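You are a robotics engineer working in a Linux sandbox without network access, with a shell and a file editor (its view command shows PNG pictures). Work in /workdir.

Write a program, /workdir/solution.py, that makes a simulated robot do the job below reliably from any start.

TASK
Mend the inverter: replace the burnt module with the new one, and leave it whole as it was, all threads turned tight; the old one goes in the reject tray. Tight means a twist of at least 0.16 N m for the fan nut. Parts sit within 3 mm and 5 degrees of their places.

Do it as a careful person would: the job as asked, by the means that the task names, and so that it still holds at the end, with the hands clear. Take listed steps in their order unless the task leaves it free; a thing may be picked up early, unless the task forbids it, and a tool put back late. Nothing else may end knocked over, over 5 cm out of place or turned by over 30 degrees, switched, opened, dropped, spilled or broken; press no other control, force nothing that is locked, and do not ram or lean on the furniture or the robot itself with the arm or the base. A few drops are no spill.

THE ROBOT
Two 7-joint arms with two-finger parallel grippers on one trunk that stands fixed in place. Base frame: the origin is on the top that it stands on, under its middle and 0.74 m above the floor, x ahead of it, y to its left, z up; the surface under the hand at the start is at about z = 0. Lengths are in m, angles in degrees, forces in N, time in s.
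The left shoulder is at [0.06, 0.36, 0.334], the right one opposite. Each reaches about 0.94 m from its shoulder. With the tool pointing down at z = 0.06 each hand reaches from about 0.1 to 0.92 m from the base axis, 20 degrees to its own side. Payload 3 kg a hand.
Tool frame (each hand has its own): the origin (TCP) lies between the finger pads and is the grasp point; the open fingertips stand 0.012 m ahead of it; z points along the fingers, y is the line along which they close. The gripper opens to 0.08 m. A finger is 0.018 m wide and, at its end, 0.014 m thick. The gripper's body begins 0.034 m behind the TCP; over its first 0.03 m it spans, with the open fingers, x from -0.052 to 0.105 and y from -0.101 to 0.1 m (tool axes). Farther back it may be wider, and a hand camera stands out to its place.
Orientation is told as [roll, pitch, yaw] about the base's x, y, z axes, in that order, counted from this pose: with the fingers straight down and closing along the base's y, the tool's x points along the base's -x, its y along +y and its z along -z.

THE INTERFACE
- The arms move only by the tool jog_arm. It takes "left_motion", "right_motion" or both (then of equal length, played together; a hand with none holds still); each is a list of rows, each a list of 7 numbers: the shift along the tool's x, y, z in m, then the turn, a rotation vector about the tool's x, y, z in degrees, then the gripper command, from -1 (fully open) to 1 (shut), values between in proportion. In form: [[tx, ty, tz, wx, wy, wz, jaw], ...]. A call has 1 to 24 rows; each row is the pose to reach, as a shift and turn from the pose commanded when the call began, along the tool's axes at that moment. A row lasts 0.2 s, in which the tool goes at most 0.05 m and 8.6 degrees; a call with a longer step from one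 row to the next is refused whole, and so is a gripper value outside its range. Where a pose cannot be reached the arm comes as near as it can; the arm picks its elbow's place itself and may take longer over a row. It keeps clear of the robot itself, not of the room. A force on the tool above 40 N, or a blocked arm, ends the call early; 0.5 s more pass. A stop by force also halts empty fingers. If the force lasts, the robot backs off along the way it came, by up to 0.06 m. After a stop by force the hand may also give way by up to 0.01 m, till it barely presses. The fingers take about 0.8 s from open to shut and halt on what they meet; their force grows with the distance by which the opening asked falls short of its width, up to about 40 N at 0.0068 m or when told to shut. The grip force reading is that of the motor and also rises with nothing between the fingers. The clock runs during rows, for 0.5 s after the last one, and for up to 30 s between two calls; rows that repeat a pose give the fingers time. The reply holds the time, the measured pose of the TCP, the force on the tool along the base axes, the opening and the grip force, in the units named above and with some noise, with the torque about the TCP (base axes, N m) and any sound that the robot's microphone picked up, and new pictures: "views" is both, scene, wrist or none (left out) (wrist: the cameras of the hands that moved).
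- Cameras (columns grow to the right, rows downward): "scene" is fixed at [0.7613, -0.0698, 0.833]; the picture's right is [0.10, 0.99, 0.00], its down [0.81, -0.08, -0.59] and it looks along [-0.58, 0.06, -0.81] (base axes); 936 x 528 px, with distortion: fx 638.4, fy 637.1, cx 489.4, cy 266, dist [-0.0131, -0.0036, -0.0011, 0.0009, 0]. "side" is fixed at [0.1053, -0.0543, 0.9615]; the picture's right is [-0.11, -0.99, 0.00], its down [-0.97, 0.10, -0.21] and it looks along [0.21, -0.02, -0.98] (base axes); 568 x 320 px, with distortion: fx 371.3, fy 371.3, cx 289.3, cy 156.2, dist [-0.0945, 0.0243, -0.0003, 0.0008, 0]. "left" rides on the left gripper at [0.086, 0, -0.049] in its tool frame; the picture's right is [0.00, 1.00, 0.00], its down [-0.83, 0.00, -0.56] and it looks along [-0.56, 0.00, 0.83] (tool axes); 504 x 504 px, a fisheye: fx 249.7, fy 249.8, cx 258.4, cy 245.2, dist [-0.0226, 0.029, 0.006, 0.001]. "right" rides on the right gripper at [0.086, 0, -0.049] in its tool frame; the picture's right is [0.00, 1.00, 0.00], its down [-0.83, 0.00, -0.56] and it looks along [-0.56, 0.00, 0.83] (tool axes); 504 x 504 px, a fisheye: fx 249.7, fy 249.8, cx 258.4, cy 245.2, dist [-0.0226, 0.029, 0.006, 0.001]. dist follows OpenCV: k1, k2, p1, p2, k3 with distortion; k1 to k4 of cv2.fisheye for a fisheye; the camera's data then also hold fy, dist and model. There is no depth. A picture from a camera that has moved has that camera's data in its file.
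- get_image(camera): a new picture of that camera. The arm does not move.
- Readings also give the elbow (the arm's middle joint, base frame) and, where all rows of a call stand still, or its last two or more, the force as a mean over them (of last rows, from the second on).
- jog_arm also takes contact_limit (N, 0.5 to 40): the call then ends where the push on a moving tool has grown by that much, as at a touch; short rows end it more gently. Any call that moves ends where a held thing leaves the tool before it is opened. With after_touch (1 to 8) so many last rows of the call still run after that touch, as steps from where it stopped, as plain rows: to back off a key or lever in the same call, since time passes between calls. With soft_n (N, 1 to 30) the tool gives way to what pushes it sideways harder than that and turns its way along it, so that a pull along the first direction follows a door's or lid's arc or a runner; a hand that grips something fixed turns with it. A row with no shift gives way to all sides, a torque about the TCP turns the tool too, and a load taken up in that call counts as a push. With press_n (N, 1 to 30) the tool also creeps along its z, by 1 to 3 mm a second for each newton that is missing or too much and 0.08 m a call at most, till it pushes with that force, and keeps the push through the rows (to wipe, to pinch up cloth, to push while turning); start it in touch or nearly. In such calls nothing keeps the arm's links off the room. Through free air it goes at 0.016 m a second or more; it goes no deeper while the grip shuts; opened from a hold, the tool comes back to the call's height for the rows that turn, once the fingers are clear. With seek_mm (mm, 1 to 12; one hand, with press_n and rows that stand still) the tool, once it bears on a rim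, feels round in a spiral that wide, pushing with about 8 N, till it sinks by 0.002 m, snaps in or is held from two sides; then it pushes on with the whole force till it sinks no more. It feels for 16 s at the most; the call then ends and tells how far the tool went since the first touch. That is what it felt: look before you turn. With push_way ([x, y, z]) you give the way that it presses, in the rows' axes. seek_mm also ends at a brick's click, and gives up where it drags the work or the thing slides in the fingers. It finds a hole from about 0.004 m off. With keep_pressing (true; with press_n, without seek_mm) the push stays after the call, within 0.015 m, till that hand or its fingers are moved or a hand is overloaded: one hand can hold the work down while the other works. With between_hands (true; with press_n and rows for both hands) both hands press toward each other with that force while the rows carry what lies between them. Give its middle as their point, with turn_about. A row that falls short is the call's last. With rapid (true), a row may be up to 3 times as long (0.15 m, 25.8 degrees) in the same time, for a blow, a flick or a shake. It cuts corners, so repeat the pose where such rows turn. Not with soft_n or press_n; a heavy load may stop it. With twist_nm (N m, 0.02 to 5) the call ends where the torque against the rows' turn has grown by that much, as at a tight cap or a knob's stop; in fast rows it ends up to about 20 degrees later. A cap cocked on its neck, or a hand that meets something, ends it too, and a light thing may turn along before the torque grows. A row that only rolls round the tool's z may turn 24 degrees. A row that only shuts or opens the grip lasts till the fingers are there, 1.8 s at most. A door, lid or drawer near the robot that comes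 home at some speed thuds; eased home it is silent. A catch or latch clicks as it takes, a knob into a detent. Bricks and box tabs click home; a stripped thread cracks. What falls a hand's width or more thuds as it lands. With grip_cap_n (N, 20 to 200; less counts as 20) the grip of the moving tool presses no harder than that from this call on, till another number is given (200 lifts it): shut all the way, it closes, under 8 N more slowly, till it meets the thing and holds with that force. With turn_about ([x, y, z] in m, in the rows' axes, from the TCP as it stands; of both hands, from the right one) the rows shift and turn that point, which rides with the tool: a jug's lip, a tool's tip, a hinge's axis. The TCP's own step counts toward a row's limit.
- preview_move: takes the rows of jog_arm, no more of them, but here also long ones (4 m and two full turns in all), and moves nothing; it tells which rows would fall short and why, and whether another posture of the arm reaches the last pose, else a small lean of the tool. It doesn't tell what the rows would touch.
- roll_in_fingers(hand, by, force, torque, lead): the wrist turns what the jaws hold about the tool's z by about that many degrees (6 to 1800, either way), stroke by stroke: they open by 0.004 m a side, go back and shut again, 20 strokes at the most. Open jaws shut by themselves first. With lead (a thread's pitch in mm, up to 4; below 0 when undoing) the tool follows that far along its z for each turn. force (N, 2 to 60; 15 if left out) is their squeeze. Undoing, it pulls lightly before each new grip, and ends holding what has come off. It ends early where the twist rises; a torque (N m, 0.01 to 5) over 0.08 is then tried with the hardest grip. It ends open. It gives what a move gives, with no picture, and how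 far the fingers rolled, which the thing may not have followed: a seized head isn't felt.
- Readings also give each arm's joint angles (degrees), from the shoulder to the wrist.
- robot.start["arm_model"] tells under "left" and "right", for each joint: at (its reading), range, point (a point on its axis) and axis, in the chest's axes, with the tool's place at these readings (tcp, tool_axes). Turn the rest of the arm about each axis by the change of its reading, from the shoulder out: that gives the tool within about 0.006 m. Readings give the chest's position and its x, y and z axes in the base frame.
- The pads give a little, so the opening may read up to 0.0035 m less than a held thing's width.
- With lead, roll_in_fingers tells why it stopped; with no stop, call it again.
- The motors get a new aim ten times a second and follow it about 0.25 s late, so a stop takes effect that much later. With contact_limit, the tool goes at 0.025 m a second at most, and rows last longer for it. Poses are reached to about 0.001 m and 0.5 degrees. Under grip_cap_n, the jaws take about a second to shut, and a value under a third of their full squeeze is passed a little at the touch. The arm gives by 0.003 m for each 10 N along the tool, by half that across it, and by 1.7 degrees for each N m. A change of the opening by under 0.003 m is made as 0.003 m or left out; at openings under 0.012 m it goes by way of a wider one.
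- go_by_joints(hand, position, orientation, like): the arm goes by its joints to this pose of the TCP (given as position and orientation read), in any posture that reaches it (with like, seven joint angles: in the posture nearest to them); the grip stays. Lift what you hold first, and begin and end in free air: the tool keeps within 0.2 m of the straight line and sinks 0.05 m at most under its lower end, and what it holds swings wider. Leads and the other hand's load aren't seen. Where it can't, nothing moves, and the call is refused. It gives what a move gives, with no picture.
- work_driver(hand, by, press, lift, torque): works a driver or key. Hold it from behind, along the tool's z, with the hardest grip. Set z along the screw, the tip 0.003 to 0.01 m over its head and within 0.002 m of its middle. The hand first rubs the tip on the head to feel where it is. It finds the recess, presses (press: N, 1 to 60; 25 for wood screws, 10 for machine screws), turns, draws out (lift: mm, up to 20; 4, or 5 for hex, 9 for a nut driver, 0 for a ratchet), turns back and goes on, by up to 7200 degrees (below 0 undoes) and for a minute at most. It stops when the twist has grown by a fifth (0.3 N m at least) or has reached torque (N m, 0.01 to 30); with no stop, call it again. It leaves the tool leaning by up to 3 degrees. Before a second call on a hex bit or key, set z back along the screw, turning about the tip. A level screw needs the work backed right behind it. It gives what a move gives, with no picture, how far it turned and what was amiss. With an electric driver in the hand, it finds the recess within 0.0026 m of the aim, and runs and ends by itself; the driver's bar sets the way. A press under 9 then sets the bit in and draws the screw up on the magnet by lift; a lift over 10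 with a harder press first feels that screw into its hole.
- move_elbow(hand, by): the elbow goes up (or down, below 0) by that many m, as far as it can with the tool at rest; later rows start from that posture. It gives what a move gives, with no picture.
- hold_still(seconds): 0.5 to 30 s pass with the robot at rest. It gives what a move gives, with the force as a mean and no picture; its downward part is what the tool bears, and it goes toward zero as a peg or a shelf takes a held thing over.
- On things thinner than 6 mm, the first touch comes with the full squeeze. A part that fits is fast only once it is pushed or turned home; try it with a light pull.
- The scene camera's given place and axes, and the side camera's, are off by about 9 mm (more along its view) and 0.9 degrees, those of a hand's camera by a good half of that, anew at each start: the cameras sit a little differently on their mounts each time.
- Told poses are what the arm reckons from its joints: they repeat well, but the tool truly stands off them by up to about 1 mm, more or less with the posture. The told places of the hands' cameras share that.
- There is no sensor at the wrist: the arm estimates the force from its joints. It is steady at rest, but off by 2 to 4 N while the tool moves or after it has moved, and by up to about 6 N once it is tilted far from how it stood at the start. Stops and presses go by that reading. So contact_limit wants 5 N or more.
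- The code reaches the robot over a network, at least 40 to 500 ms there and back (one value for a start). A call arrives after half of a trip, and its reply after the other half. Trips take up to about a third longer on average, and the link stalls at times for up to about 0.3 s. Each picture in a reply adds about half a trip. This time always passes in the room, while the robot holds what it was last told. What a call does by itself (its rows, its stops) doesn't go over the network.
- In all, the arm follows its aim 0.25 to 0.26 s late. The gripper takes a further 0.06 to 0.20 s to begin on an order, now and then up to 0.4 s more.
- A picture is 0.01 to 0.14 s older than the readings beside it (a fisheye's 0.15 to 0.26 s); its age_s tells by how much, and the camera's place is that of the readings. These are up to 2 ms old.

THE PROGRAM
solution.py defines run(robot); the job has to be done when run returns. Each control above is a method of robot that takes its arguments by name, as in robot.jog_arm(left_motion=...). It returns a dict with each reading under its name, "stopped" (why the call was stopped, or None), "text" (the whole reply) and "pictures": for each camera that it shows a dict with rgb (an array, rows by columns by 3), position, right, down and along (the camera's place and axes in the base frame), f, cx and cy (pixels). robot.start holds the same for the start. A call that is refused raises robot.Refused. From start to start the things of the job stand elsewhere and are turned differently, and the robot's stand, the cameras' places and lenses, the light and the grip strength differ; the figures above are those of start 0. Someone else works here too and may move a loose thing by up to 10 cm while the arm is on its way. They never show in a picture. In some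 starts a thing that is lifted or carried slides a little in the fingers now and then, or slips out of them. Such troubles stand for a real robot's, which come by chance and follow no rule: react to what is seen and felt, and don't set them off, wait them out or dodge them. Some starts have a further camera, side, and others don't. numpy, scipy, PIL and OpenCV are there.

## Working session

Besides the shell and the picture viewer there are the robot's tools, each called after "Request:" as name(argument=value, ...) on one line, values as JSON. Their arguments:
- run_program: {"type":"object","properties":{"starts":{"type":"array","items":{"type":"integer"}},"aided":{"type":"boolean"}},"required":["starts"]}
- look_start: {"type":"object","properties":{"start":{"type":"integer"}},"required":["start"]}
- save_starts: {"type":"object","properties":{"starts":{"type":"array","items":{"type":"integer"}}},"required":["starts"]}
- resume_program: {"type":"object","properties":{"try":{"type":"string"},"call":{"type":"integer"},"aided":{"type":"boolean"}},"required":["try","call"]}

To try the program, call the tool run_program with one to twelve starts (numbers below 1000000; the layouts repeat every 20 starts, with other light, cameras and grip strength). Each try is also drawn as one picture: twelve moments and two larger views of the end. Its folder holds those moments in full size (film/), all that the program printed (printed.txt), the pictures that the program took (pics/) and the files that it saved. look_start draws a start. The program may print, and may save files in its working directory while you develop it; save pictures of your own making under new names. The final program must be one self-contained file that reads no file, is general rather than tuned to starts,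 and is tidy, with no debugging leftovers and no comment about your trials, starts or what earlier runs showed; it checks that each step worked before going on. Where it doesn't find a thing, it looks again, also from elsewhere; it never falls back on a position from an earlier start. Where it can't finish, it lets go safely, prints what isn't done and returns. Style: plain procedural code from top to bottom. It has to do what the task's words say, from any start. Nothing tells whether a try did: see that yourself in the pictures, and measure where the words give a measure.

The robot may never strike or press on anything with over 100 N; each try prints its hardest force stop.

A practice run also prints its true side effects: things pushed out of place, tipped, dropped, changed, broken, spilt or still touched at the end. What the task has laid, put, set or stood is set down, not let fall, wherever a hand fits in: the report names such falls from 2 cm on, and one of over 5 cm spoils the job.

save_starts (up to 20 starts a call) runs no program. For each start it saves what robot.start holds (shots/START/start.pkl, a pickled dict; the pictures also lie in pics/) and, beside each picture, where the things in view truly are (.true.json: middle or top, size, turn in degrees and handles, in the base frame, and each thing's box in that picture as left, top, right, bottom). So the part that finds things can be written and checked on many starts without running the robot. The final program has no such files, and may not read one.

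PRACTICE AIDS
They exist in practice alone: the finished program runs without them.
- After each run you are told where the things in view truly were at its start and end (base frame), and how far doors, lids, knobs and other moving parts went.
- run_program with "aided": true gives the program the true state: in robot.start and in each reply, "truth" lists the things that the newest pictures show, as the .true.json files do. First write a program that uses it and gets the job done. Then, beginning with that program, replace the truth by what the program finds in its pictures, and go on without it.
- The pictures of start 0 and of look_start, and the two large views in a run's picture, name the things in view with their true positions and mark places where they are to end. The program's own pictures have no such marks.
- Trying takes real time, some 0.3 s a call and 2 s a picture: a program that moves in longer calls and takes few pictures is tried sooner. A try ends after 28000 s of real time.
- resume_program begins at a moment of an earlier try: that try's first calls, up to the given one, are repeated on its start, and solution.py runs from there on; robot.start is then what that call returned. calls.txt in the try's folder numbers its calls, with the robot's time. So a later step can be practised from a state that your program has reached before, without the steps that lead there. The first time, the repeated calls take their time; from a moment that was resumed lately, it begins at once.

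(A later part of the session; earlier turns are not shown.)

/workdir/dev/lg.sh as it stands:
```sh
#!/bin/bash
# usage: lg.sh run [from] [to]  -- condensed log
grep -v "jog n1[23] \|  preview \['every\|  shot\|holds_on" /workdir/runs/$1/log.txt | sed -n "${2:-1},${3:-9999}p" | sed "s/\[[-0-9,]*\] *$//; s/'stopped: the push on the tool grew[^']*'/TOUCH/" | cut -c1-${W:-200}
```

Request:
run_program(starts=[32,33,34,35,36,37,38,39,40,41,42,43])

```text
start 32: the program ran to its end; ended at 897 s after 568 calls; force stops 0; side effects: none; picture: runs/028_start32/film.png
truly, at the start (base frame, m): finned heat sink middle [0.354, 0.045, 0.06], turned -90.0 degrees; fan bracket middle [0.354, 0.045, 0.084], turned -90.0 degrees; new module middle [0.222, -0.141, 0.017], turned 123.0 degrees; fan nut middle [0.354, 0.107, 0.085], turned -90.0 degrees; fan nut middle [0.354, -0.017, 0.085], turned -90.0 degrees; burnt module middle [0.354, 0.045, 0.035], turned -90.0 degrees; reject tray top [0.337, -0.27, 0.012], turned -90.0 degrees; inverter leaflet middle [0.652, -0.021, 0.133], turned -89.0 degrees; reject tray middle [0.337, -0.27, 0.023], turned -90.0 degrees; inverter chassis middle [0.372, 0.045, 0.047], turned -90.0 degrees; repair kit board middle [0.377, 0.045, 0.006], turned -90.0 degrees
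truly, at the end (base frame, m): finned heat sink middle [0.352, 0.045, 0.06], turned -90.0 degrees; fan bracket middle [0.352, 0.046, 0.084], turned -90.0 degrees; new module middle [0.352, 0.045, 0.035], turned 90.0 degrees; fan nut middle [0.353, 0.107, 0.085], turned 56.0 degrees; fan nut middle [0.352, -0.017, 0.085], turned -90.0 degrees; burnt module middle [0.339, -0.271, 0.022], turned -120.0 degrees; reject tray top [0.337, -0.27, 0.012], turned -90.0 degrees; inverter chassis middle [0.37, 0.045, 0.047], turned -90.0 degrees; repair kit board middle [0.377, 0.045, 0.006], turned -90.0 degrees; inverter leaflet middle [0.652, -0.021, 0.133], turned -89.0 degrees; reject tray middle [0.337, -0.27, 0.023], turned -90.0 degrees
The inverter is mended.
time 897.3 cpu 67 MB 260

start 33: the program ran to its end; ended at 948 s after 560 calls; force stops 0; side effects: none; picture: runs/028_start33/film.png
truly, at the start (base frame, m): finned heat sink middle [0.354, 0.045, 0.06], turned -90.0 degrees; fan bracket middle [0.354, 0.045, 0.084], turned -90.0 degrees; new module middle [0.244, -0.077, 0.018], turned 70.0 degrees; fan nut middle [0.354, 0.107, 0.085], turned -90.0 degrees; fan nut middle [0.354, -0.017, 0.085], turned -90.0 degrees; burnt module middle [0.354, 0.045, 0.035], turned -90.0 degrees; reject tray top [0.337, -0.27, 0.012], turned -90.0 degrees; inverter leaflet middle [0.677, -0.054, 0.133], turned -87.0 degrees; inverter chassis middle [0.372, 0.045, 0.047], turned -90.0 degrees; repair kit board middle [0.377, 0.045, 0.006], turned -90.0 degrees; reject tray middle [0.337, -0.27, 0.023], turned -90.0 degrees
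truly, at the end (base frame, m): finned heat sink middle [0.354, 0.045, 0.06], turned -90.0 degrees; fan bracket middle [0.354, 0.046, 0.084], turned -90.0 degrees; new module middle [0.354, 0.045, 0.035], turned 90.0 degrees; fan nut middle [0.353, 0.107, 0.085], turned 146.0 degrees; fan nut middle [0.354, -0.017, 0.085], turned -89.0 degrees; burnt module middle [0.339, -0.271, 0.022], turned -120.0 degrees; reject tray top [0.337, -0.27, 0.012], turned -90.0 degrees; inverter chassis middle [0.372, 0.045, 0.047], turned -90.0 degrees; repair kit board middle [0.377, 0.045, 0.006], turned -90.0 degrees; inverter leaflet middle [0.677, -0.054, 0.133], turned -87.0 degrees; reject tray middle [0.337, -0.27, 0.023], turned -90.0 degrees
The inverter is mended.
time 948.0 cpu 67 MB 260

start 34: the program ran to its end; ended at 950 s after 554 calls; force stops 0; side effects: none; picture: runs/028_start34/film.png
truly, at the start (base frame, m): finned heat sink middle [0.304, -0.005, 0.06], turned -90.0 degrees; fan bracket middle [0.304, -0.005, 0.084], turned -90.0 degrees; new module middle [0.167, -0.113, 0.016], turned 130.0 degrees; fan nut middle [0.304, 0.057, 0.085], turned -90.0 degrees; fan nut middle [0.304, -0.067, 0.085], turned -90.0 degrees; burnt module middle [0.304, -0.005, 0.035], turned -90.0 degrees; reject tray top [0.287, -0.32, 0.012], turned -90.0 degrees; inverter leaflet middle [0.623, 0.044, 0.133], turned -93.0 degrees; inverter chassis middle [0.322, -0.005, 0.047], turned -90.0 degrees; repair kit board middle [0.327, -0.005, 0.006], turned -90.0 degrees; reject tray middle [0.287, -0.32, 0.023], turned -90.0 degrees
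truly, at the end (base frame, m): finned heat sink middle [0.304, -0.005, 0.06], turned -90.0 degrees; fan bracket middle [0.304, -0.005, 0.084], turned -90.0 degrees; new module middle [0.304, -0.004, 0.035], turned -91.0 degrees; fan nut middle [0.304, 0.058, 0.085], turned -124.0 degrees; fan nut middle [0.304, -0.066, 0.085], turned -71.0 degrees; burnt module middle [0.288, -0.323, 0.022], turned -120.0 degrees; reject tray top [0.287, -0.32, 0.012], turned -90.0 degrees; inverter chassis middle [0.322, -0.004, 0.047], turned -90.0 degrees; repair kit board middle [0.327, -0.005, 0.006], turned -90.0 degrees; inverter leaflet middle [0.623, 0.044, 0.133], turned -93.0 degrees; reject tray middle [0.287, -0.32, 0.023], turned -90.0 degrees
The inverter is mended.
time 949.9 cpu 68 MB 259

start 35: the program ran to its end; ended at 1051 s after 598 calls; force stops 0; side effects: none; picture: runs/028_start35/film.png
truly, at the start (base frame, m): finned heat sink middle [0.304, 0.045, 0.06], turned -90.0 degrees; fan bracket middle [0.304, 0.045, 0.084], turned -90.0 degrees; new module middle [0.183, -0.107, 0.018], turned -13.0 degrees; fan nut middle [0.304, 0.107, 0.085], turned -90.0 degrees; fan nut middle [0.304, -0.017, 0.085], turned -90.0 degrees; burnt module middle [0.304, 0.045, 0.035], turned -90.0 degrees; reject tray top [0.287, -0.27, 0.012], turned -90.0 degrees; inverter leaflet middle [0.62, 0.13, 0.133], turned -87.0 degrees; inverter chassis middle [0.322, 0.045, 0.047], turned -90.0 degrees; repair kit board middle [0.327, 0.045, 0.006], turned -90.0 degrees; reject tray middle [0.287, -0.27, 0.023], turned -90.0 degrees; circuit board middle [0.925, 0.372, 0.118], turned 179.0 degrees
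truly, at the end (base frame, m): finned heat sink middle [0.303, 0.044, 0.06], turned -90.0 degrees; fan bracket middle [0.303, 0.044, 0.084], turned -89.0 degrees; new module middle [0.303, 0.045, 0.035], turned -89.0 degrees; fan nut middle [0.303, 0.107, 0.085], turned -141.0 degrees; fan nut middle [0.304, -0.017, 0.085], turned -80.0 degrees; burnt module middle [0.285, -0.27, 0.022], turned -120.0 degrees; reject tray top [0.287, -0.27, 0.012], turned -90.0 degrees; inverter chassis middle [0.321, 0.045, 0.047], turned -89.0 degrees; repair kit board middle [0.327, 0.045, 0.006], turned -90.0 degrees; inverter leaflet middle [0.62, 0.13, 0.133], turned -87.0 degrees; reject tray middle [0.287, -0.27, 0.023], turned -90.0 degrees
The inverter is mended.
time 1050.6 cpu 72 MB 258

start 36: the program ran to its end; ended at 1211 s after 630 calls; force stops 0; side effects: none; picture: runs/028_start36/film.png
truly, at the start (base frame, m): finned heat sink middle [0.354, -0.005, 0.06], turned -90.0 degrees; fan bracket middle [0.354, -0.005, 0.084], turned -90.0 degrees; new module middle [0.216, -0.083, 0.015], turned -89.0 degrees; fan nut middle [0.354, 0.057, 0.085], turned -90.0 degrees; fan nut middle [0.354, -0.067, 0.085], turned -90.0 degrees; burnt module middle [0.354, -0.005, 0.035], turned -90.0 degrees; reject tray top [0.337, -0.32, 0.012], turned -90.0 degrees; inverter leaflet middle [0.65, 0.03, 0.133], turned -90.0 degrees; reject tray middle [0.337, -0.32, 0.023], turned -90.0 degrees; inverter chassis middle [0.372, -0.005, 0.047], turned -90.0 degrees; repair kit board middle [0.377, -0.005, 0.006], turned -90.0 degrees
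truly, at the end (base frame, m): finned heat sink middle [0.353, -0.006, 0.06], turned -90.0 degrees; fan bracket middle [0.353, -0.005, 0.084], turned -90.0 degrees; new module middle [0.353, -0.005, 0.035], turned -90.0 degrees; fan nut middle [0.353, 0.057, 0.085], turned -141.0 degrees; fan nut middle [0.354, -0.067, 0.085], turned -92.0 degrees; burnt module middle [0.337, -0.324, 0.022], turned -120.0 degrees; reject tray top [0.337, -0.32, 0.012], turned -90.0 degrees; inverter chassis middle [0.371, -0.005, 0.047], turned -90.0 degrees; repair kit board middle [0.377, -0.005, 0.006], turned -90.0 degrees; inverter leaflet middle [0.65, 0.03, 0.133], turned -90.0 degrees; reject tray middle [0.337, -0.32, 0.023], turned -90.0 degrees
Mishap: the new module has shifted in the fingers
The inverter is mended.
time 1210.9 cpu 73 MB 260

start 37: the program ran to its end; ended at 1197 s after 682 calls; force stops 1, the hardest at 40 N; side effects: none; picture: runs/028_start37/film.png
truly, at the start (base frame, m): finned heat sink middle [0.254, -0.055, 0.06], turned -90.0 degrees; fan bracket middle [0.254, -0.055, 0.084], turned -90.0 degrees; new module middle [0.13, -0.222, 0.018], turned -23.0 degrees; fan nut middle [0.254, 0.007, 0.085], turned -90.0 degrees; fan nut middle [0.254, -0.117, 0.085], turned -90.0 degrees; burnt module middle [0.254, -0.055, 0.035], turned -90.0 degrees; reject tray top [0.237, -0.37, 0.012], turned -90.0 degrees; inverter leaflet middle [0.561, -0.023, 0.133], turned -94.0 degrees; inverter chassis middle [0.272, -0.055, 0.047], turned -90.0 degrees; reject tray middle [0.237, -0.37, 0.023], turned -90.0 degrees; repair kit board middle [0.277, -0.055, 0.006], turned -90.0 degrees
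truly, at the end (base frame, m): finned heat sink middle [0.254, -0.054, 0.06], turned -91.0 degrees; fan bracket middle [0.254, -0.053, 0.084], turned -91.0 degrees; new module middle [0.254, -0.054, 0.035], turned 89.0 degrees; fan nut middle [0.254, 0.008, 0.085], turned -157.0 degrees; fan nut middle [0.253, -0.116, 0.085], turned -91.0 degrees; burnt module middle [0.241, -0.367, 0.022], turned -120.0 degrees; reject tray top [0.237, -0.37, 0.012], turned -90.0 degrees; inverter chassis middle [0.272, -0.054, 0.047], turned -91.0 degrees; repair kit board middle [0.277, -0.055, 0.006], turned -90.0 degrees; inverter leaflet middle [0.561, -0.023, 0.133], turned -94.0 degrees; reject tray middle [0.237, -0.37, 0.023], turned -90.0 degrees
Mishap: stopped in row 1 (left hand): the force on the tool passed its limit at 40 N (the readings are from after the stop); the commanded pose is now the measured one
The inverter is mended.
time 1197.1 cpu 74 MB 258

start 38: the program ran to its end; ended at 1110 s after 599 calls; force stops 0; side effects: none; picture: runs/028_start38/film.png
truly, at the start (base frame, m): finned heat sink middle [0.304, -0.005, 0.06], turned -90.0 degrees; fan bracket middle [0.304, -0.005, 0.084], turned -90.0 degrees; new module middle [0.161, -0.208, 0.015], turned 167.0 degrees; fan nut middle [0.304, 0.057, 0.085], turned -90.0 degrees; fan nut middle [0.304, -0.067, 0.085], turned -90.0 degrees; burnt module middle [0.304, -0.005, 0.035], turned -90.0 degrees; reject tray top [0.287, -0.32, 0.012], turned -90.0 degrees; inverter leaflet middle [0.618, -0.054, 0.133], turned -87.0 degrees; circuit board middle [0.925, 0.322, 0.118], turned 179.0 degrees; inverter chassis middle [0.322, -0.005, 0.047], turned -90.0 degrees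; reject tray middle [0.287, -0.32, 0.023], turned -90.0 degrees; repair kit board middle [0.327, -0.005, 0.006], turned -90.0 degrees
truly, at the end (base frame, m): finned heat sink middle [0.305, -0.004, 0.06], turned -90.0 degrees; fan bracket middle [0.305, -0.004, 0.084], turned -90.0 degrees; new module middle [0.304, -0.004, 0.035], turned -90.0 degrees; fan nut middle [0.304, 0.058, 0.085], turned -177.0 degrees; fan nut middle [0.304, -0.066, 0.085], turned -93.0 degrees; burnt module middle [0.288, -0.323, 0.022], turned -120.0 degrees; reject tray top [0.287, -0.32, 0.012], turned -90.0 degrees; inverter chassis middle [0.322, -0.004, 0.047], turned -90.0 degrees; repair kit board middle [0.327, -0.005, 0.006], turned -90.0 degrees; inverter leaflet middle [0.618, -0.054, 0.133], turned -87.0 degrees; reject tray middle [0.287, -0.32, 0.023], turned -90.0 degrees
Mishap: the fan bracket has slipped out of the fingers
The inverter is mended.
time 1110.0 cpu 73 MB 260

start 39: the program ran to its end; ended at 1094 s after 581 calls; force stops 0; side effects: none; picture: runs/028_start39/film.png
truly, at the start (base frame, m): finned heat sink middle [0.254, -0.005, 0.06], turned -90.0 degrees; fan bracket middle [0.254, -0.005, 0.084], turned -90.0 degrees; new module middle [0.132, -0.163, 0.018], turned 36.0 degrees; fan nut middle [0.254, 0.057, 0.085], turned -90.0 degrees; fan nut middle [0.254, -0.067, 0.085], turned -90.0 degrees; burnt module middle [0.254, -0.005, 0.035], turned -90.0 degrees; reject tray top [0.237, -0.32, 0.012], turned -90.0 degrees; inverter leaflet middle [0.561, -0.086, 0.133], turned -86.0 degrees; reject tray middle [0.237, -0.32, 0.023], turned -90.0 degrees; circuit board middle [0.875, 0.322, 0.118], turned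 179.0 degrees
truly, at the end (base frame, m): finned heat sink middle [0.253, -0.006, 0.06], turned -90.0 degrees; fan bracket middle [0.254, -0.006, 0.084], turned -90.0 degrees; new module middle [0.254, -0.005, 0.035], turned 90.0 degrees; fan nut middle [0.253, 0.057, 0.085], turned -164.0 degrees; fan nut middle [0.254, -0.067, 0.085], turned -153.0 degrees; burnt module middle [0.263, -0.324, 0.022], turned -180.0 degrees; reject tray top [0.237, -0.32, 0.012], turned -90.0 degrees; inverter chassis middle [0.272, -0.005, 0.047], turned -90.0 degrees; repair kit board middle [0.277, -0.005, 0.006], turned -90.0 degrees; inverter leaflet middle [0.561, -0.086, 0.133], turned -86.0 degrees; reject tray middle [0.237, -0.32, 0.023], turned -90.0 degrees
The inverter is mended.
time 1094.3 cpu 70 MB 260

start 40: the program ran to its end; ended at 1221 s after 639 calls; force stops 1, the hardest at 40 N; side effects: none; picture: runs/028_start40/film.png
truly, at the start (base frame, m): finned heat sink middle [0.304, 0.045, 0.06], turned -90.0 degrees; fan bracket middle [0.304, 0.045, 0.084], turned -90.0 degrees; new module middle [0.272, -0.096, 0.021], turned -20.0 degrees; fan nut middle [0.304, 0.107, 0.085], turned -90.0 degrees; fan nut middle [0.304, -0.017, 0.085], turned -90.0 degrees; burnt module middle [0.304, 0.045, 0.035], turned -90.0 degrees; reject tray top [0.287, -0.27, 0.012], turned -90.0 degrees; reject tray middle [0.287, -0.27, 0.023], turned -90.0 degrees; inverter leaflet middle [0.615, 0.004, 0.133], turned -94.0 degrees; circuit board middle [0.925, 0.372, 0.118], turned 179.0 degrees; inverter chassis middle [0.322, 0.045, 0.047], turned -90.0 degrees; repair kit board middle [0.327, 0.045, 0.006], turned -90.0 degrees
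truly, at the end (base frame, m): finned heat sink middle [0.302, 0.047, 0.06], turned -90.0 degrees; fan bracket middle [0.301, 0.048, 0.084], turned -90.0 degrees; new module middle [0.302, 0.048, 0.035], turned 90.0 degrees; fan nut middle [0.302, 0.11, 0.085], turned -169.0 degrees; fan nut middle [0.302, -0.014, 0.085], turned 163.0 degrees; burnt module middle [0.286, -0.272, 0.022], turned -120.0 degrees; reject tray top [0.287, -0.27, 0.012], turned -90.0 degrees; inverter chassis middle [0.32, 0.048, 0.047], turned -90.0 degrees; repair kit board middle [0.328, 0.045, 0.006], turned -90.0 degrees; inverter leaflet middle [0.615, 0.004, 0.133], turned -94.0 degrees; reject tray middle [0.287, -0.27, 0.023], turned -90.0 degrees
Mishap: stopped in row 3 (left hand): the force on the tool passed its limit at 40 N (the readings are from after the stop); the commanded pose is now the measured one
The inverter is mended.
time 1221.0 cpu 72 MB 260

start 41: the program ran to its end; ended at 988 s after 628 calls; force stops 0; side effects: none; picture: runs/028_start41/film.png
truly, at the start (base frame, m): finned heat sink middle [0.354, -0.055, 0.06], turned -90.0 degrees; fan bracket middle [0.354, -0.055, 0.084], turned -90.0 degrees; new module middle [0.251, -0.041, 0.018], turned 100.0 degrees; fan nut middle [0.354, 0.007, 0.085], turned -90.0 degrees; fan nut middle [0.354, -0.117, 0.085], turned -90.0 degrees; burnt module middle [0.354, -0.055, 0.035], turned -90.0 degrees; reject tray top [0.337, -0.37, 0.012], turned -90.0 degrees; inverter leaflet middle [0.671, -0.05, 0.133], turned -94.0 degrees; reject tray middle [0.337, -0.37, 0.023], turned -90.0 degrees; circuit board middle [0.975, 0.272, 0.118], turned 179.0 degrees; inverter chassis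 middle [0.372, -0.055, 0.047], turned -90.0 degrees; repair kit board middle [0.377, -0.055, 0.006], turned -90.0 degrees
truly, at the end (base frame, m): finned heat sink middle [0.354, -0.055, 0.06], turned -90.0 degrees; fan bracket middle [0.354, -0.054, 0.084], turned -90.0 degrees; new module middle [0.353, -0.054, 0.035], turned 89.0 degrees; fan nut middle [0.354, 0.008, 0.085], turned -155.0 degrees; fan nut middle [0.353, -0.116, 0.085], turned -82.0 degrees; burnt module middle [0.336, -0.371, 0.022], turned -120.0 degrees; reject tray top [0.337, -0.37, 0.012], turned -90.0 degrees; inverter chassis middle [0.371, -0.054, 0.047], turned -90.0 degrees; repair kit board middle [0.377, -0.055, 0.006], turned -90.0 degrees; inverter leaflet middle [0.671, -0.05, 0.133], turned -94.0 degrees; reject tray middle [0.337, -0.37, 0.023], turned -90.0 degrees
The inverter is mended.
time 987.5 cpu 70 MB 260

start 42: the program ran to its end; ended at 935 s after 381 calls; force stops 3, the hardest at 48 N; side effects: none; picture: runs/028_start42/film.png
truly, at the start (base frame, m): finned heat sink middle [0.254, 0.045, 0.06], turned -90.0 degrees; fan bracket middle [0.254, 0.045, 0.084], turned -90.0 degrees; new module middle [0.113, -0.096, 0.015], turned 163.0 degrees; fan nut middle [0.254, 0.107, 0.085], turned -90.0 degrees; fan nut middle [0.254, -0.017, 0.085], turned -90.0 degrees; burnt module middle [0.254, 0.045, 0.035], turned -90.0 degrees; reject tray top [0.237, -0.27, 0.012], turned -90.0 degrees; inverter leaflet middle [0.556, -0.028, 0.133], turned -91.0 degrees; circuit board middle [0.875, 0.372, 0.118], turned 179.0 degrees; reject tray middle [0.237, -0.27, 0.023], turned -90.0 degrees; circuit board middle [1.021, 0.254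, 0.118], turned -177.0 degrees
truly, at the end (base frame, m): finned heat sink middle [0.35, 0.21, 0.023], turned -45.0 degrees; fan bracket middle [0.285, -0.002, 0.047], turned -98.0 degrees; new module middle [0.112, -0.096, 0.015], turned 164.0 degrees; fan nut middle [0.4, 0.04, 0.015], turned -52.0 degrees; fan nut middle [0.268, -0.098, 0.015], turned -124.0 degrees; burnt module middle [0.253, 0.045, 0.035], turned -90.0 degrees; reject tray top [0.237, -0.27, 0.012], turned -90.0 degrees; inverter chassis middle [0.271, 0.045, 0.047], turned -90.0 degrees; repair kit board middle [0.277, 0.045, 0.006], turned -90.0 degrees; inverter leaflet middle [0.556, -0.028, 0.133], turned -91.0 degrees; reject tray middle [0.237, -0.27, 0.023], turned -90.0 degrees
Mishap: the right nut has slipped out of the fingers
Mishap: the fan bracket has slipped out of the fingers
Mishap: the fan bracket is nowhere to be seen
Could not clear the chassis; going through the steps once more.
Mishap: stopped in row 1 (left hand): the force on the tool passed its limit at 48 N (the readings are from after the stop); the commanded pose is now the measured one
Mishap: stopped in row 1 (left hand): the force on the tool passed its limit at 47 N (the readings are from after the stop); the commanded pose is now the measured one
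Mishap: stopped in row 1 (left hand): the force on the tool passed its limit at 48 N (the readings are from after the stop); the commanded pose is now the measured one
Mishap: the fingers did not close on the fan bracket
Mishap: there is no room to take the fan bracket
Mishap: there is no room to take the fan bracket
Mishap: there is no room to take the fan bracket
Mishap: there is no room to take the fan bracket
Mishap: there is no room to take the fan bracket
Not done: clear the chassis; put the burnt module in the reject tray; fit the new module; fit the heat sink; fit the fan bracket; screw on the left nut; screw on the right nut; tighten the nuts; check the inverter
time 934.7 cpu 644 MB 305

start 43: the program ran to its end; ended at 1045 s after 590 calls; force stops 0; side effects: none; picture: runs/028_start43/film.png
truly, at the start (base frame, m): finned heat sink middle [0.304, 0.045, 0.06], turned -90.0 degrees; fan bracket middle [0.304, 0.045, 0.084], turned -90.0 degrees; new module middle [0.192, -0.002, 0.018], turned -178.0 degrees; fan nut middle [0.304, 0.107, 0.085], turned -90.0 degrees; fan nut middle [0.304, -0.017, 0.085], turned -90.0 degrees; burnt module middle [0.304, 0.045, 0.035], turned -90.0 degrees; reject tray top [0.287, -0.27, 0.012], turned -90.0 degrees; inverter leaflet middle [0.623, -0.05, 0.133], turned -91.0 degrees; reject tray middle [0.287, -0.27, 0.023], turned -90.0 degrees; inverter chassis middle [0.322, 0.045, 0.047], turned -90.0 degrees; repair kit board middle [0.327, 0.045, 0.006], turned -90.0 degrees; circuit board middle [0.925, 0.372, 0.118], turned 179.0 degrees
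truly, at the end (base frame, m): finned heat sink middle [0.302, 0.046, 0.06], turned -90.0 degrees; fan bracket middle [0.302, 0.045, 0.084], turned -91.0 degrees; new module middle [0.302, 0.046, 0.035], turned 89.0 degrees; fan nut middle [0.303, 0.108, 0.085], turned 154.0 degrees; fan nut middle [0.302, -0.016, 0.085], turned 179.0 degrees; burnt module middle [0.287, -0.272, 0.022], turned -120.0 degrees; reject tray top [0.287, -0.27, 0.012], turned -90.0 degrees; inverter chassis middle [0.32, 0.046, 0.047], turned -90.0 degrees; repair kit board middle [0.327, 0.045, 0.006], turned -90.0 degrees; inverter leaflet middle [0.623, -0.05, 0.133], turned -91.0 degrees; reject tray middle [0.287, -0.27, 0.023], turned -90.0 degrees
The inverter is mended.
time 1044.7 cpu 72 MB 259
```

```bash
cd /workdir; grep -n "slipped" runs/028_start42/log.txt | head; dev/lg.sh 028_start42 | grep -n "" | sed -n '/fan bracket/,$p' | head -150 | cut -c1-210
```

```text
171:!! lay_aside the right nut has slipped out of the fingers
172:!! take_off the right nut has slipped out of the fingers
212:!! lay_aside the fan bracket has slipped out of the fingers
213:!! take_off the fan bracket has slipped out of the fingers
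16:>> free_spot ['fan bracket']
17:<< free_spot [360.0, -150.0, 17.0] y0.0 t0.0 1.6s
18:>> free_spot ['left nut']
19:<< free_spot [400.0, 40.0, 15.0] y90.0 t0.0 2.3s
20:>> free_spot ['right nut']
21:<< free_spot [280.0, -150.0, 15.0] y0.0 t0.0 2.2s
22:>> take_off ['left nut']
23:18 t75 jog n21 [254.2, 106.0, 140.6] [0.1, 0.1, 122.1] F[-0.3, -0.9, 0.1] T0.23 w34.8 0.0 
24:  see chassis 0.016 True [0.82, 0.82, 0.82] [254.4, 44.6, -0.0] y0.2 t0.1  0.9s
25:  see left nut 0.008 True [0.96, 0.96, 0.18] [254.2, 106.8, 84.9] y-0.1 t0.2  0.0s
26:20 t78 jog n5 [254.7, 106.7, 122.1] [-0.1, -0.2, 122.6] F[-1.1, 0.2, 1.1] T0.22 w34.8 0.1 
27:  see chassis 0.016 True [0.95] [254.3, 44.5, -0.1] y0.0 t0.1  0.0s
28:  see left nut 0.008 True [0.96, 0.96, 0.2] [254.2, 106.8, 84.8] y0.1 t0.1  0.1s
29:22 t79 jog n2 [253.8, 106.9, 122.1] [-0.1, -0.2, 122.6] F[-1.1, -0.3, 0.3] T0.3 w34.8 0.0 
30:23 t80 jog n2 [253.9, 107.0, 122.1] [0.3, 0.2, 122.6] F[-0.9, -0.5, 0.5] T0.08 w34.8 0.0 
31:24 t81 jog n2 [254.3, 106.8, 122.0] [-0.1, -0.2, 122.6] F[-0.5, -0.7, 0.5] T0.09 w34.8 0.1 
32:25 t83 jog n4 [254.6, 106.4, 112.7] [-0.1, 0.2, 122.3] F[-0.2, -0.3, 1.0] T0.15 w34.8 0.1 
33:27 t87 jog n1 [254.0, 106.7, 92.3] [0.0, 0.2, 122.3] F[-1.0, 1.8, 1.9] T0.24 w22.5 32.5 
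34:29 t91 jog n1 [254.3, 106.7, 92.9] [0.0, -0.1, 42.4] F[-0.5, 1.0, 0.7] T0.06 w34.5 0.1 
35:31 t95 jog n1 [254.1, 106.7, 92.9] [0.2, 0.0, 122.7] F[0.7, 0.1, 1.1] T0.17 w21.7 32.4 
36:33 t99 jog n1 [254.0, 106.6, 93.4] [0.0, -0.1, 42.5] F[-1.0, 0.6, -1.0] T0.15 w34.5 0.1 
37:35 t104 jog n1 [254.1, 106.5, 93.5] [0.2, 0.0, 122.6] F[-1.3, 0.5, 0.6] T0.24 w22.5 32.3 
38:37 t108 jog n1 [254.1, 106.8, 94.1] [-0.1, -0.1, 42.5] F[-1.0, -0.1, -0.6] T0.06 w34.5 0.1 
39:39 t112 jog n1 [254.4, 106.6, 94.6] [0.1, 0.1, 122.5] F[0.1, 1.3, 0.8] T0.08 w23.0 32.3 
40:41 t116 jog n1 [254.0, 106.4, 95.2] [0.0, -0.1, 42.8] F[-0.5, 0.8, -0.1] T0.1 w34.0 0.1 
41:43 t121 jog n1 [254.3, 106.5, 94.9] [0.2, 0.0, 122.5] F[-0.9, -1.5, 0.0] T0.05 w23.0 31.6 
42:45 t125 jog n1 [254.0, 106.5, 95.5] [0.0, 0.0, 42.4] F[0.2, 1.6, -0.5] T0.15 w35.0 0.1 
43:47 t129 jog n1 [254.0, 106.8, 95.5] [0.0, 0.3, 122.3] F[0.6, 2.1, 0.8] T0.04 w22.0 31.8 
44:49 t133 jog n1 [254.0, 106.9, 96.3] [0.0, 0.1, 42.6] F[1.5, -0.8, -7.8] T0.12 w21.7 32.1 
45:50 t134 jog n1 [254.0, 106.9, 96.3] [0.1, 0.0, 42.6] F[-0.9, 0.7, 0.1] T0.15 w21.7 31.9 
46:51 t135 jog n1 [254.0, 106.9, 96.2] [0.0, 0.1, 42.6] F[-1.3, 1.4, 0.2] T0.04 w34.8 0.0 
47:53 t139 jog n1 [254.0, 106.5, 96.2] [0.1, 0.0, 122.4] F[-0.2, -0.1, 1.1] T0.09 w22.2 31.8 
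48:55 t143 jog n1 [253.2, 106.3, 96.7] [0.1, 0.0, 42.4] F[3.0, -2.2, -11.5] T0.12 w22.0 31.5 
49:56 t143 jog n1 [253.3, 106.3, 96.7] [0.2, 0.0, 42.4] F[-0.1, 1.2, -0.1] T0.11 w22.0 32.3 
50:57 t144 jog n1 [253.3, 106.3, 96.6] [0.2, 0.0, 42.4] F[-0.3, 1.0, 0.0] T0.09 w34.0 0.1 
51:59 t149 jog n1 [253.6, 106.3, 96.3] [0.0, 0.1, 122.4] F[0.6, 1.4, 0.4] T0.12 w23.0 32.1 
52:61 t153 jog n1 [253.8, 106.6, 99.6] [0.0, -0.1, 42.7] F[-0.6, 0.1, -0.7] T0.07 w23.0 32.6 
53:62 t154 jog n1 [253.7, 106.5, 97.5] [0.0, -0.1, 42.7] F[-0.5, 0.4, -1.0] T0.26 w23.0 32.0 
54:63 t156 jog n5 [253.5, 106.5, 108.4] [0.0, -0.1, 42.7] F[-1.5, 0.4, -1.2] T0.09 w23.0 32.2 
55:64 t157 jog n3 [253.9, 106.8, 140.6] [0.0, -0.1, 42.7] F[-1.7, 0.8, -0.2] T0.11 w23.0 31.8 
56:>> lay_aside 
57:>> free_spot ['left nut']
58:<< free_spot [400.0, 40.0, 15.0] y90.0 t0.0 0.1s
59:66 t159 jog n7 [400.6, 40.1, 139.3] [-0.1, 0.1, -0.1] F[0.3, 0.0, 1.3] T0.15 w23.0 32.2 
60:  inhand left nut True [0.62, 0.62, 0.59, 0.59] slide [0.0, 0.0, 0.9] [0.0, 0.0, 0.0] [400.6, 40.1, 132.7] y89.9 t0.1 
61:>> free_spot ['left nut']
62:<< free_spot [400.0, 40.0, 15.0] y90.0 t0.0 0.1s
63:>> set_down ['[400.0, 40.0, 15.0] y90.0 t0.0']
64:69 t165 jog n22 [399.4, 39.0, 37.1] [-0.1, 0.1, 0.0] F[0.3, 0.7, 1.3] T0.31 w23.0 32.0 
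65:71 t169 jog n1 [400.3, 39.9, 22.1] [-0.1, 0.1, 0.0] F[-0.4, 0.5, 1.2] T0.05 w37.0 0.0 
66:72 t170 jog n4 [399.9, 40.3, 42.3] [-0.1, 0.1, 0.0] F[-0.5, 0.7, -0.5] T-0.04 w37.0 0.1 
67:73 t172 jog n6 [399.0, 39.6, 139.6] [-0.1, 0.1, 0.0] F[0.3, 0.6, 1.0] T0.05 w37.0 0.0 
68:  see left nut 0.016 True [0.84, 0.82, 0.31] [400.6, 39.7, 14.6] y89.9 t0.3  0.1s
69:>> take_off ['right nut']
70:75 t178 jog n24 [297.3, -0.1, 139.2] [-0.1, 0.0, -175.2] F[0.6, 0.4, 0.2] T-0.05 w34.0 0.1 
71:76 t180 jog n11 [255.0, -17.9, 139.9] [-0.4, 0.1, 112.6] F[0.6, 0.7, 0.0] T-0.06 w34.0 0.1 
72:  see chassis 0.016 True [0.94] [253.6, 44.5, -0.2] y0.4 t0.0  0.1s
73:  see right nut 0.008 True [0.88, 0.88, 0.2] [254.1, -17.9, 85.2] y0.9 t0.1  0.0s
74:78 t183 jog n5 [254.3, -17.7, 122.4] [0.0, -0.3, 113.1] F[-0.4, 1.7, 1.5] T0.1 w34.0 0.0 
75:  see chassis 0.016 True [0.9] [253.8, 44.6, -0.1] y0.3 t0.1  0.0s
76:  see right nut 0.008 True [0.82, 0.82, 0.22] [254.0, -17.7, 85.1] y0.3 t0.2  0.0s
77:80 t184 jog n2 [254.2, -17.6, 122.9] [0.3, 0.1, 112.6] F[-0.1, 1.5, 1.1] T0.04 w34.0 0.0 
78:81 t185 jog n2 [254.1, -17.5, 122.9] [-0.1, 0.4, 112.6] F[0.0, 1.7, 0.7] T0.08 w34.0 0.1 
79:82 t186 jog n2 [254.3, -18.1, 122.0] [0.0, -0.3, 112.6] F[-0.2, 2.1, 0.6] T0.18 w34.0 0.1 
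80:83 t188 jog n4 [254.2, -17.9, 113.2] [0.0, -0.3, 112.6] F[0.2, 0.4, 0.8] T0.37 w34.0 0.1 
81:85 t192 jog n1 [254.0, -17.6, 92.2] [-0.1, 0.2, 112.6] F[1.1, 1.1, 1.7] T0.27 w21.7 32.3 
82:87 t196 jog n1 [253.7, -17.4, 93.0] [-0.2, -0.1, 32.4] F[-1.5, 0.5, 0.5] T0.12 w34.5 0.0 
83:89 t200 jog n1 [254.1, -17.8, 93.7] [0.0, 0.3, 112.8] F[1.1, 0.0, 0.0] T0.09 w22.5 31.9 
84:91 t204 jog n1 [253.9, -17.5, 93.1] [-0.3, -0.3, 32.5] F[0.9, 1.1, 0.6] T0.14 w34.0 0.1 
85:93 t208 jog n1 [254.0, -17.6, 94.0] [-0.1, 0.3, 112.3] F[-0.1, 1.1, 1.8] T0.15 w23.0 31.9 
86:95 t213 jog n1 [253.9, -17.6, 93.6] [-0.2, -0.1, 32.4] F[-0.8, 0.8, 1.2] T0.09 w35.0 0.1 
87:97 t217 jog n1 [254.0, -17.7, 93.9] [0.1, 0.2, 112.5] F[1.4, 0.8, 1.6] T-0.06 w23.2 32.2 
88:99 t221 jog n1 [253.9, -17.8, 94.5] [-0.4, 0.0, 32.7] F[-0.3, 0.9, 0.2] T0.03 w34.3 0.0 
89:101 t225 jog n1 [254.0, -17.8, 94.8] [-0.1, 0.3, 112.7] F[-0.3, 1.5, 0.1] T-0.04 w22.5 31.6 
90:103 t229 jog n1 [253.8, -17.5, 95.3] [-0.2, -0.2, 32.4] F[-0.7, 1.7, 0.3] T0.02 w34.3 0.0 
91:105 t233 jog n1 [254.1, -18.0, 95.1] [0.1, 0.2, 112.3] F[-2.6, -0.1, 1.6] T0.03 w22.0 32.1 
92:107 t237 jog n1 [253.5, -17.6, 95.9] [-0.2, -0.4, 32.7] F[-0.2, 0.0, -7.8] T0.09 w21.7 32.1 
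93:108 t238 jog n1 [253.5, -17.6, 95.8] [-0.3, -0.4, 32.6] F[-1.7, 2.3, 0.7] T0.03 w21.7 31.9 
94:109 t239 jog n1 [253.8, -17.6, 95.4] [-0.6, 0.0, 32.6] F[0.1, 1.0, 0.2] T0.1 w34.8 0.2 
95:111 t243 jog n1 [254.0, -17.6, 95.6] [-0.1, 0.4, 112.8] F[0.1, 0.6, 1.2] T0.09 w22.7 32.2 
96:113 t247 jog n1 [253.5, -17.7, 96.3] [-0.3, -0.2, 32.6] F[1.3, -2.4, -8.3] T0.18 w22.7 32.2 
97:114 t248 jog n1 [253.5, -17.7, 96.3] [-0.3, -0.2, 32.6] F[-0.5, 0.9, 0.4] T0.18 w22.7 32.0 
98:115 t249 jog n1 [253.6, -17.8, 96.3] [-0.3, -0.2, 32.6] F[-0.2, 0.0, 0.2] T0.15 w34.8 0.0 
99:117 t253 jog n1 [253.9, -17.9, 96.6] [0.0, 0.5, 112.3] F[-1.3, 1.5, -0.4] T0.12 w23.0 32.2 
100:119 t257 jog n1 [253.9, -17.5, 99.6] [-0.4, 0.1, 32.4] F[-0.5, 0.4, 0.4] T0.04 w23.0 31.9 
101:120 t258 jog n1 [253.9, -17.5, 97.6] [-0.4, 0.1, 32.4] F[-1.0, 0.1, 1.5] T0.16 w23.0 32.2 
102:121 t260 jog n5 [254.0, -17.7, 108.3] [-0.4, 0.1, 32.4] F[-0.3, 0.0, -0.1] T-0.09 w23.0 31.9 
103:122 t261 jog n3 [254.0, -17.3, 140.8] [-0.4, 0.1, 32.4] F[0.9, 0.1, -0.4] T-0.02 w23.0 31.9 
104:>> lay_aside 
105:>> free_spot ['right nut']
106:<< free_spot [280.0, -150.0, 15.0] y0.0 t0.0 0.1s
107:124 t264 jog n18 [273.3, -110.3, 139.3] [-0.2, 0.2, -53.1] F[-0.8, 1.5, -0.3] T0.03 w0.0 25.0 [61,13,4,134,-1,33,13] ['heard: thud', 'stopped in row 12 (left hand): the held thing left the tool; the c
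108:!! lay_aside the right nut has slipped out of the fingers
109:!! take_off the right nut has slipped out of the fingers
110:>> withdraw 
111:125 t265 jog n1 [273.1, -109.9, 139.3] [-0.2, 0.1, -53.1] F[-0.7, 0.9, 0.1] T0.0 w14.0 0.1 
112:>> take_off ['right nut']
113:>> search ['right nut']
114:>> examine ['right nut', '[0.2733, -0.1103]']
115:127 t268 jog n10 [273.1, -110.4, 159.8] [-0.1, 0.0, 9.5] F[0.0, 0.4, -1.0] T0.02 w14.0 0.2 
116:130 t273 jog n18 [273.6, -110.6, 160.6] [-0.1, 0.1, -110.8] F[-0.4, 0.4, -0.1] T0.17 w14.0 0.0 
117:133 t277 jog n17 [272.8, -110.3, 159.6] [-0.2, -0.1, 129.5] F[-0.8, 0.4, -1.9] T0.13 w14.0 0.0 
118:<< examine [268.8, -98.3, 14.6] y-1.4 t1.7 | 79.0 1.7s
119:<< search True 1.7s
120:  found [268.8, -98.3, 14.6] y-1.4 t1.7 
121:>> take_off ['fan bracket']
122:135 t283 jog n20 [253.7, 45.1, 139.7] [-0.1, -0.3, -89.9] F[0.1, 0.6, 0.7] T0.1 w66.0 0.0 
123:  see chassis 0.016 True [0.91] [253.5, 44.3, 0.1] y0.0 t0.1  0.0s
124:  see fan bracket 0.008 True [0.9, 0.89, 0.25] [253.6, 44.2, 84.0] y0.1 t0.3  0.2s
125:137 t285 jog n5 [253.5, 44.2, 122.1] [0.0, 0.3, -90.0] F[0.3, -0.1, 1.8] T0.25 w66.0 0.0 
126:  see chassis 0.016 True [0.91] [253.8, 44.3, 0.2] y0.1 t0.1  0.0s
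127:  see fan bracket 0.008 True [0.89, 0.89, 0.23] [253.7, 44.2, 84.1] y0.2 t0.2  0.2s
128:139 t287 jog n2 [253.4, 44.4, 123.2] [-0.1, -0.2, -89.5] F[-0.7, -0.1, 1.2] T0.21 w66.0 0.1 
129:140 t288 jog n2 [254.5, 44.1, 121.9] [0.0, 0.3, -90.0] F[-1.0, 0.2, 1.2] T0.14 w66.0 0.1 
130:141 t289 jog n2 [253.7, 44.4, 123.2] [-0.1, -0.2, -89.5] F[0.0, 0.0, 0.3] T0.09 w66.0 0.1 
131:142 t290 jog n4 [253.7, 44.1, 112.1] [0.4, -0.3, -90.0] F[0.1, 0.5, 0.7] T0.1 w66.0 0.1 
132:143 t293 jog n11 [254.1, 43.9, 93.2] [0.0, 0.4, -89.9] F[0.2, 0.3, 1.3] T0.12 w66.0 0.1 
133:144 t295 jog n1 [254.1, 44.0, 93.1] [0.0, 0.4, -89.9] F[0.3, 0.3, 1.3] T0.13 w49.5 31.5 
134:145 t296 jog n5 [253.8, 44.5, 104.5] [0.0, 0.4, -89.9] F[-0.7, 0.1, -1.5] T-0.08 w49.5 32.0 
135:146 t298 jog n3 [253.6, 44.7, 140.5] [0.0, 0.4, -89.9] F[-0.3, 0.8, -0.9] T-0.08 w49.5 32.1 
136:>> lay_aside 
137:>> free_spot ['fan bracket']
138:<< free_spot [360.0, -150.0, 17.0] y0.0 t0.0 0.1s
139:148 t299 jog n8 [309.5, -57.2, 140.5] [-0.1, 0.2, -89.9] F[-1.0, 1.6, 0.1] T0.15 w0.0 0.1 [38,9,21,140,-6,32,-26] ['stopped in row 4 (left hand): the held thing left the tool; the commanded pose is no
140:!! lay_aside the fan bracket has slipped out of the fingers
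141:!! take_off the fan bracket has slipped out of the fingers
142:>> withdraw 
143:149 t300 jog n1 [309.2, -57.0, 140.5] [0.0, 0.0, -89.9] F[-1.2, 1.7, 0.0] T0.13 w14.0 0.0 
144:>> take_off ['fan bracket']
145:>> search ['fan bracket']
146:>> examine ['fan bracket', '[0.3095, -0.0572]']
147:151 t304 jog n16 [310.0, -57.5, 159.9] [0.1, 0.2, 15.9] F[0.1, 0.1, -0.5] T0.12 w14.0 0.1 
148:154 t309 jog n18 [309.5, -57.3, 160.0] [0.2, 0.0, -104.1] F[-0.1, 1.0, -0.6] T0.15 w14.0 0.0 
149:157 t314 jog n18 [309.4, -56.9, 160.1] [0.1, 0.0, 136.0] F[0.2, 0.7, -0.1] T0.18 w14.0 0.0 
150:<< examine None | 0 54.5s
151:>> examine ['fan bracket', '[0.4, -0.06]']
152:160 t345 jog n3 [350.0, -60.2, 159.7] [-0.3, -0.4, 139.5] F[-2.0, -0.4, 0.6] T0.1 w14.0 0.1 
153:163 t350 jog n18 [350.4, -60.0, 159.8] [0.1, -0.5, -100.4] F[-1.0, 0.3, 0.1] T0.11 w14.0 0.0 
154:166 t354 jog n18 [350.1, -60.2, 160.6] [0.1, -0.2, 19.5] F[-0.3, 1.3, 0.9] T0.1 w14.0 0.1 
155:<< examine None | 0 57.8s
156:168 t386 jog n7 [359.6, -0.0, 329.8] [0.3, 29.9, 0.2] F[-2.5, 1.2, -0.2] T-0.07 w14.0 0.0 
157:  see fan bracket 0.4 False [0.49, 0.47, 0.45, 0.39]   3.6s
158:170 t392 jog n7 [330.3, -169.9, 300.4] [-0.1, 30.1, -30.2] F[-0.6, 1.8, -0.6] T0.13 w14.0 0.0 
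159:  see fan bracket 0.4 False [0.44, 0.34, 0.34, 0.29]   3.6s
160:172 t399 jog n10 [398.4, 120.2, 329.5] [-0.4, 30.3, 0.1] F[-1.5, 1.2, -1.0] T-0.08 w14.0 0.1 
161:  see fan bracket 0.4 False [0.33, 0.32, 0.31, 0.25]   3.8s
162:174 t406 jog n14 [299.9, -49.7, 279.2] [0.5, 30.3, -90.1] F[-0.5, 1.3, 0.3] T0.09 w14.0 0.1 
163:  see fan bracket 0.4 False [0.46, 0.35, 0.32, 0.28]   3.7s
164:<< search False 127.4s
165:>> take_off ['heat sink']
```

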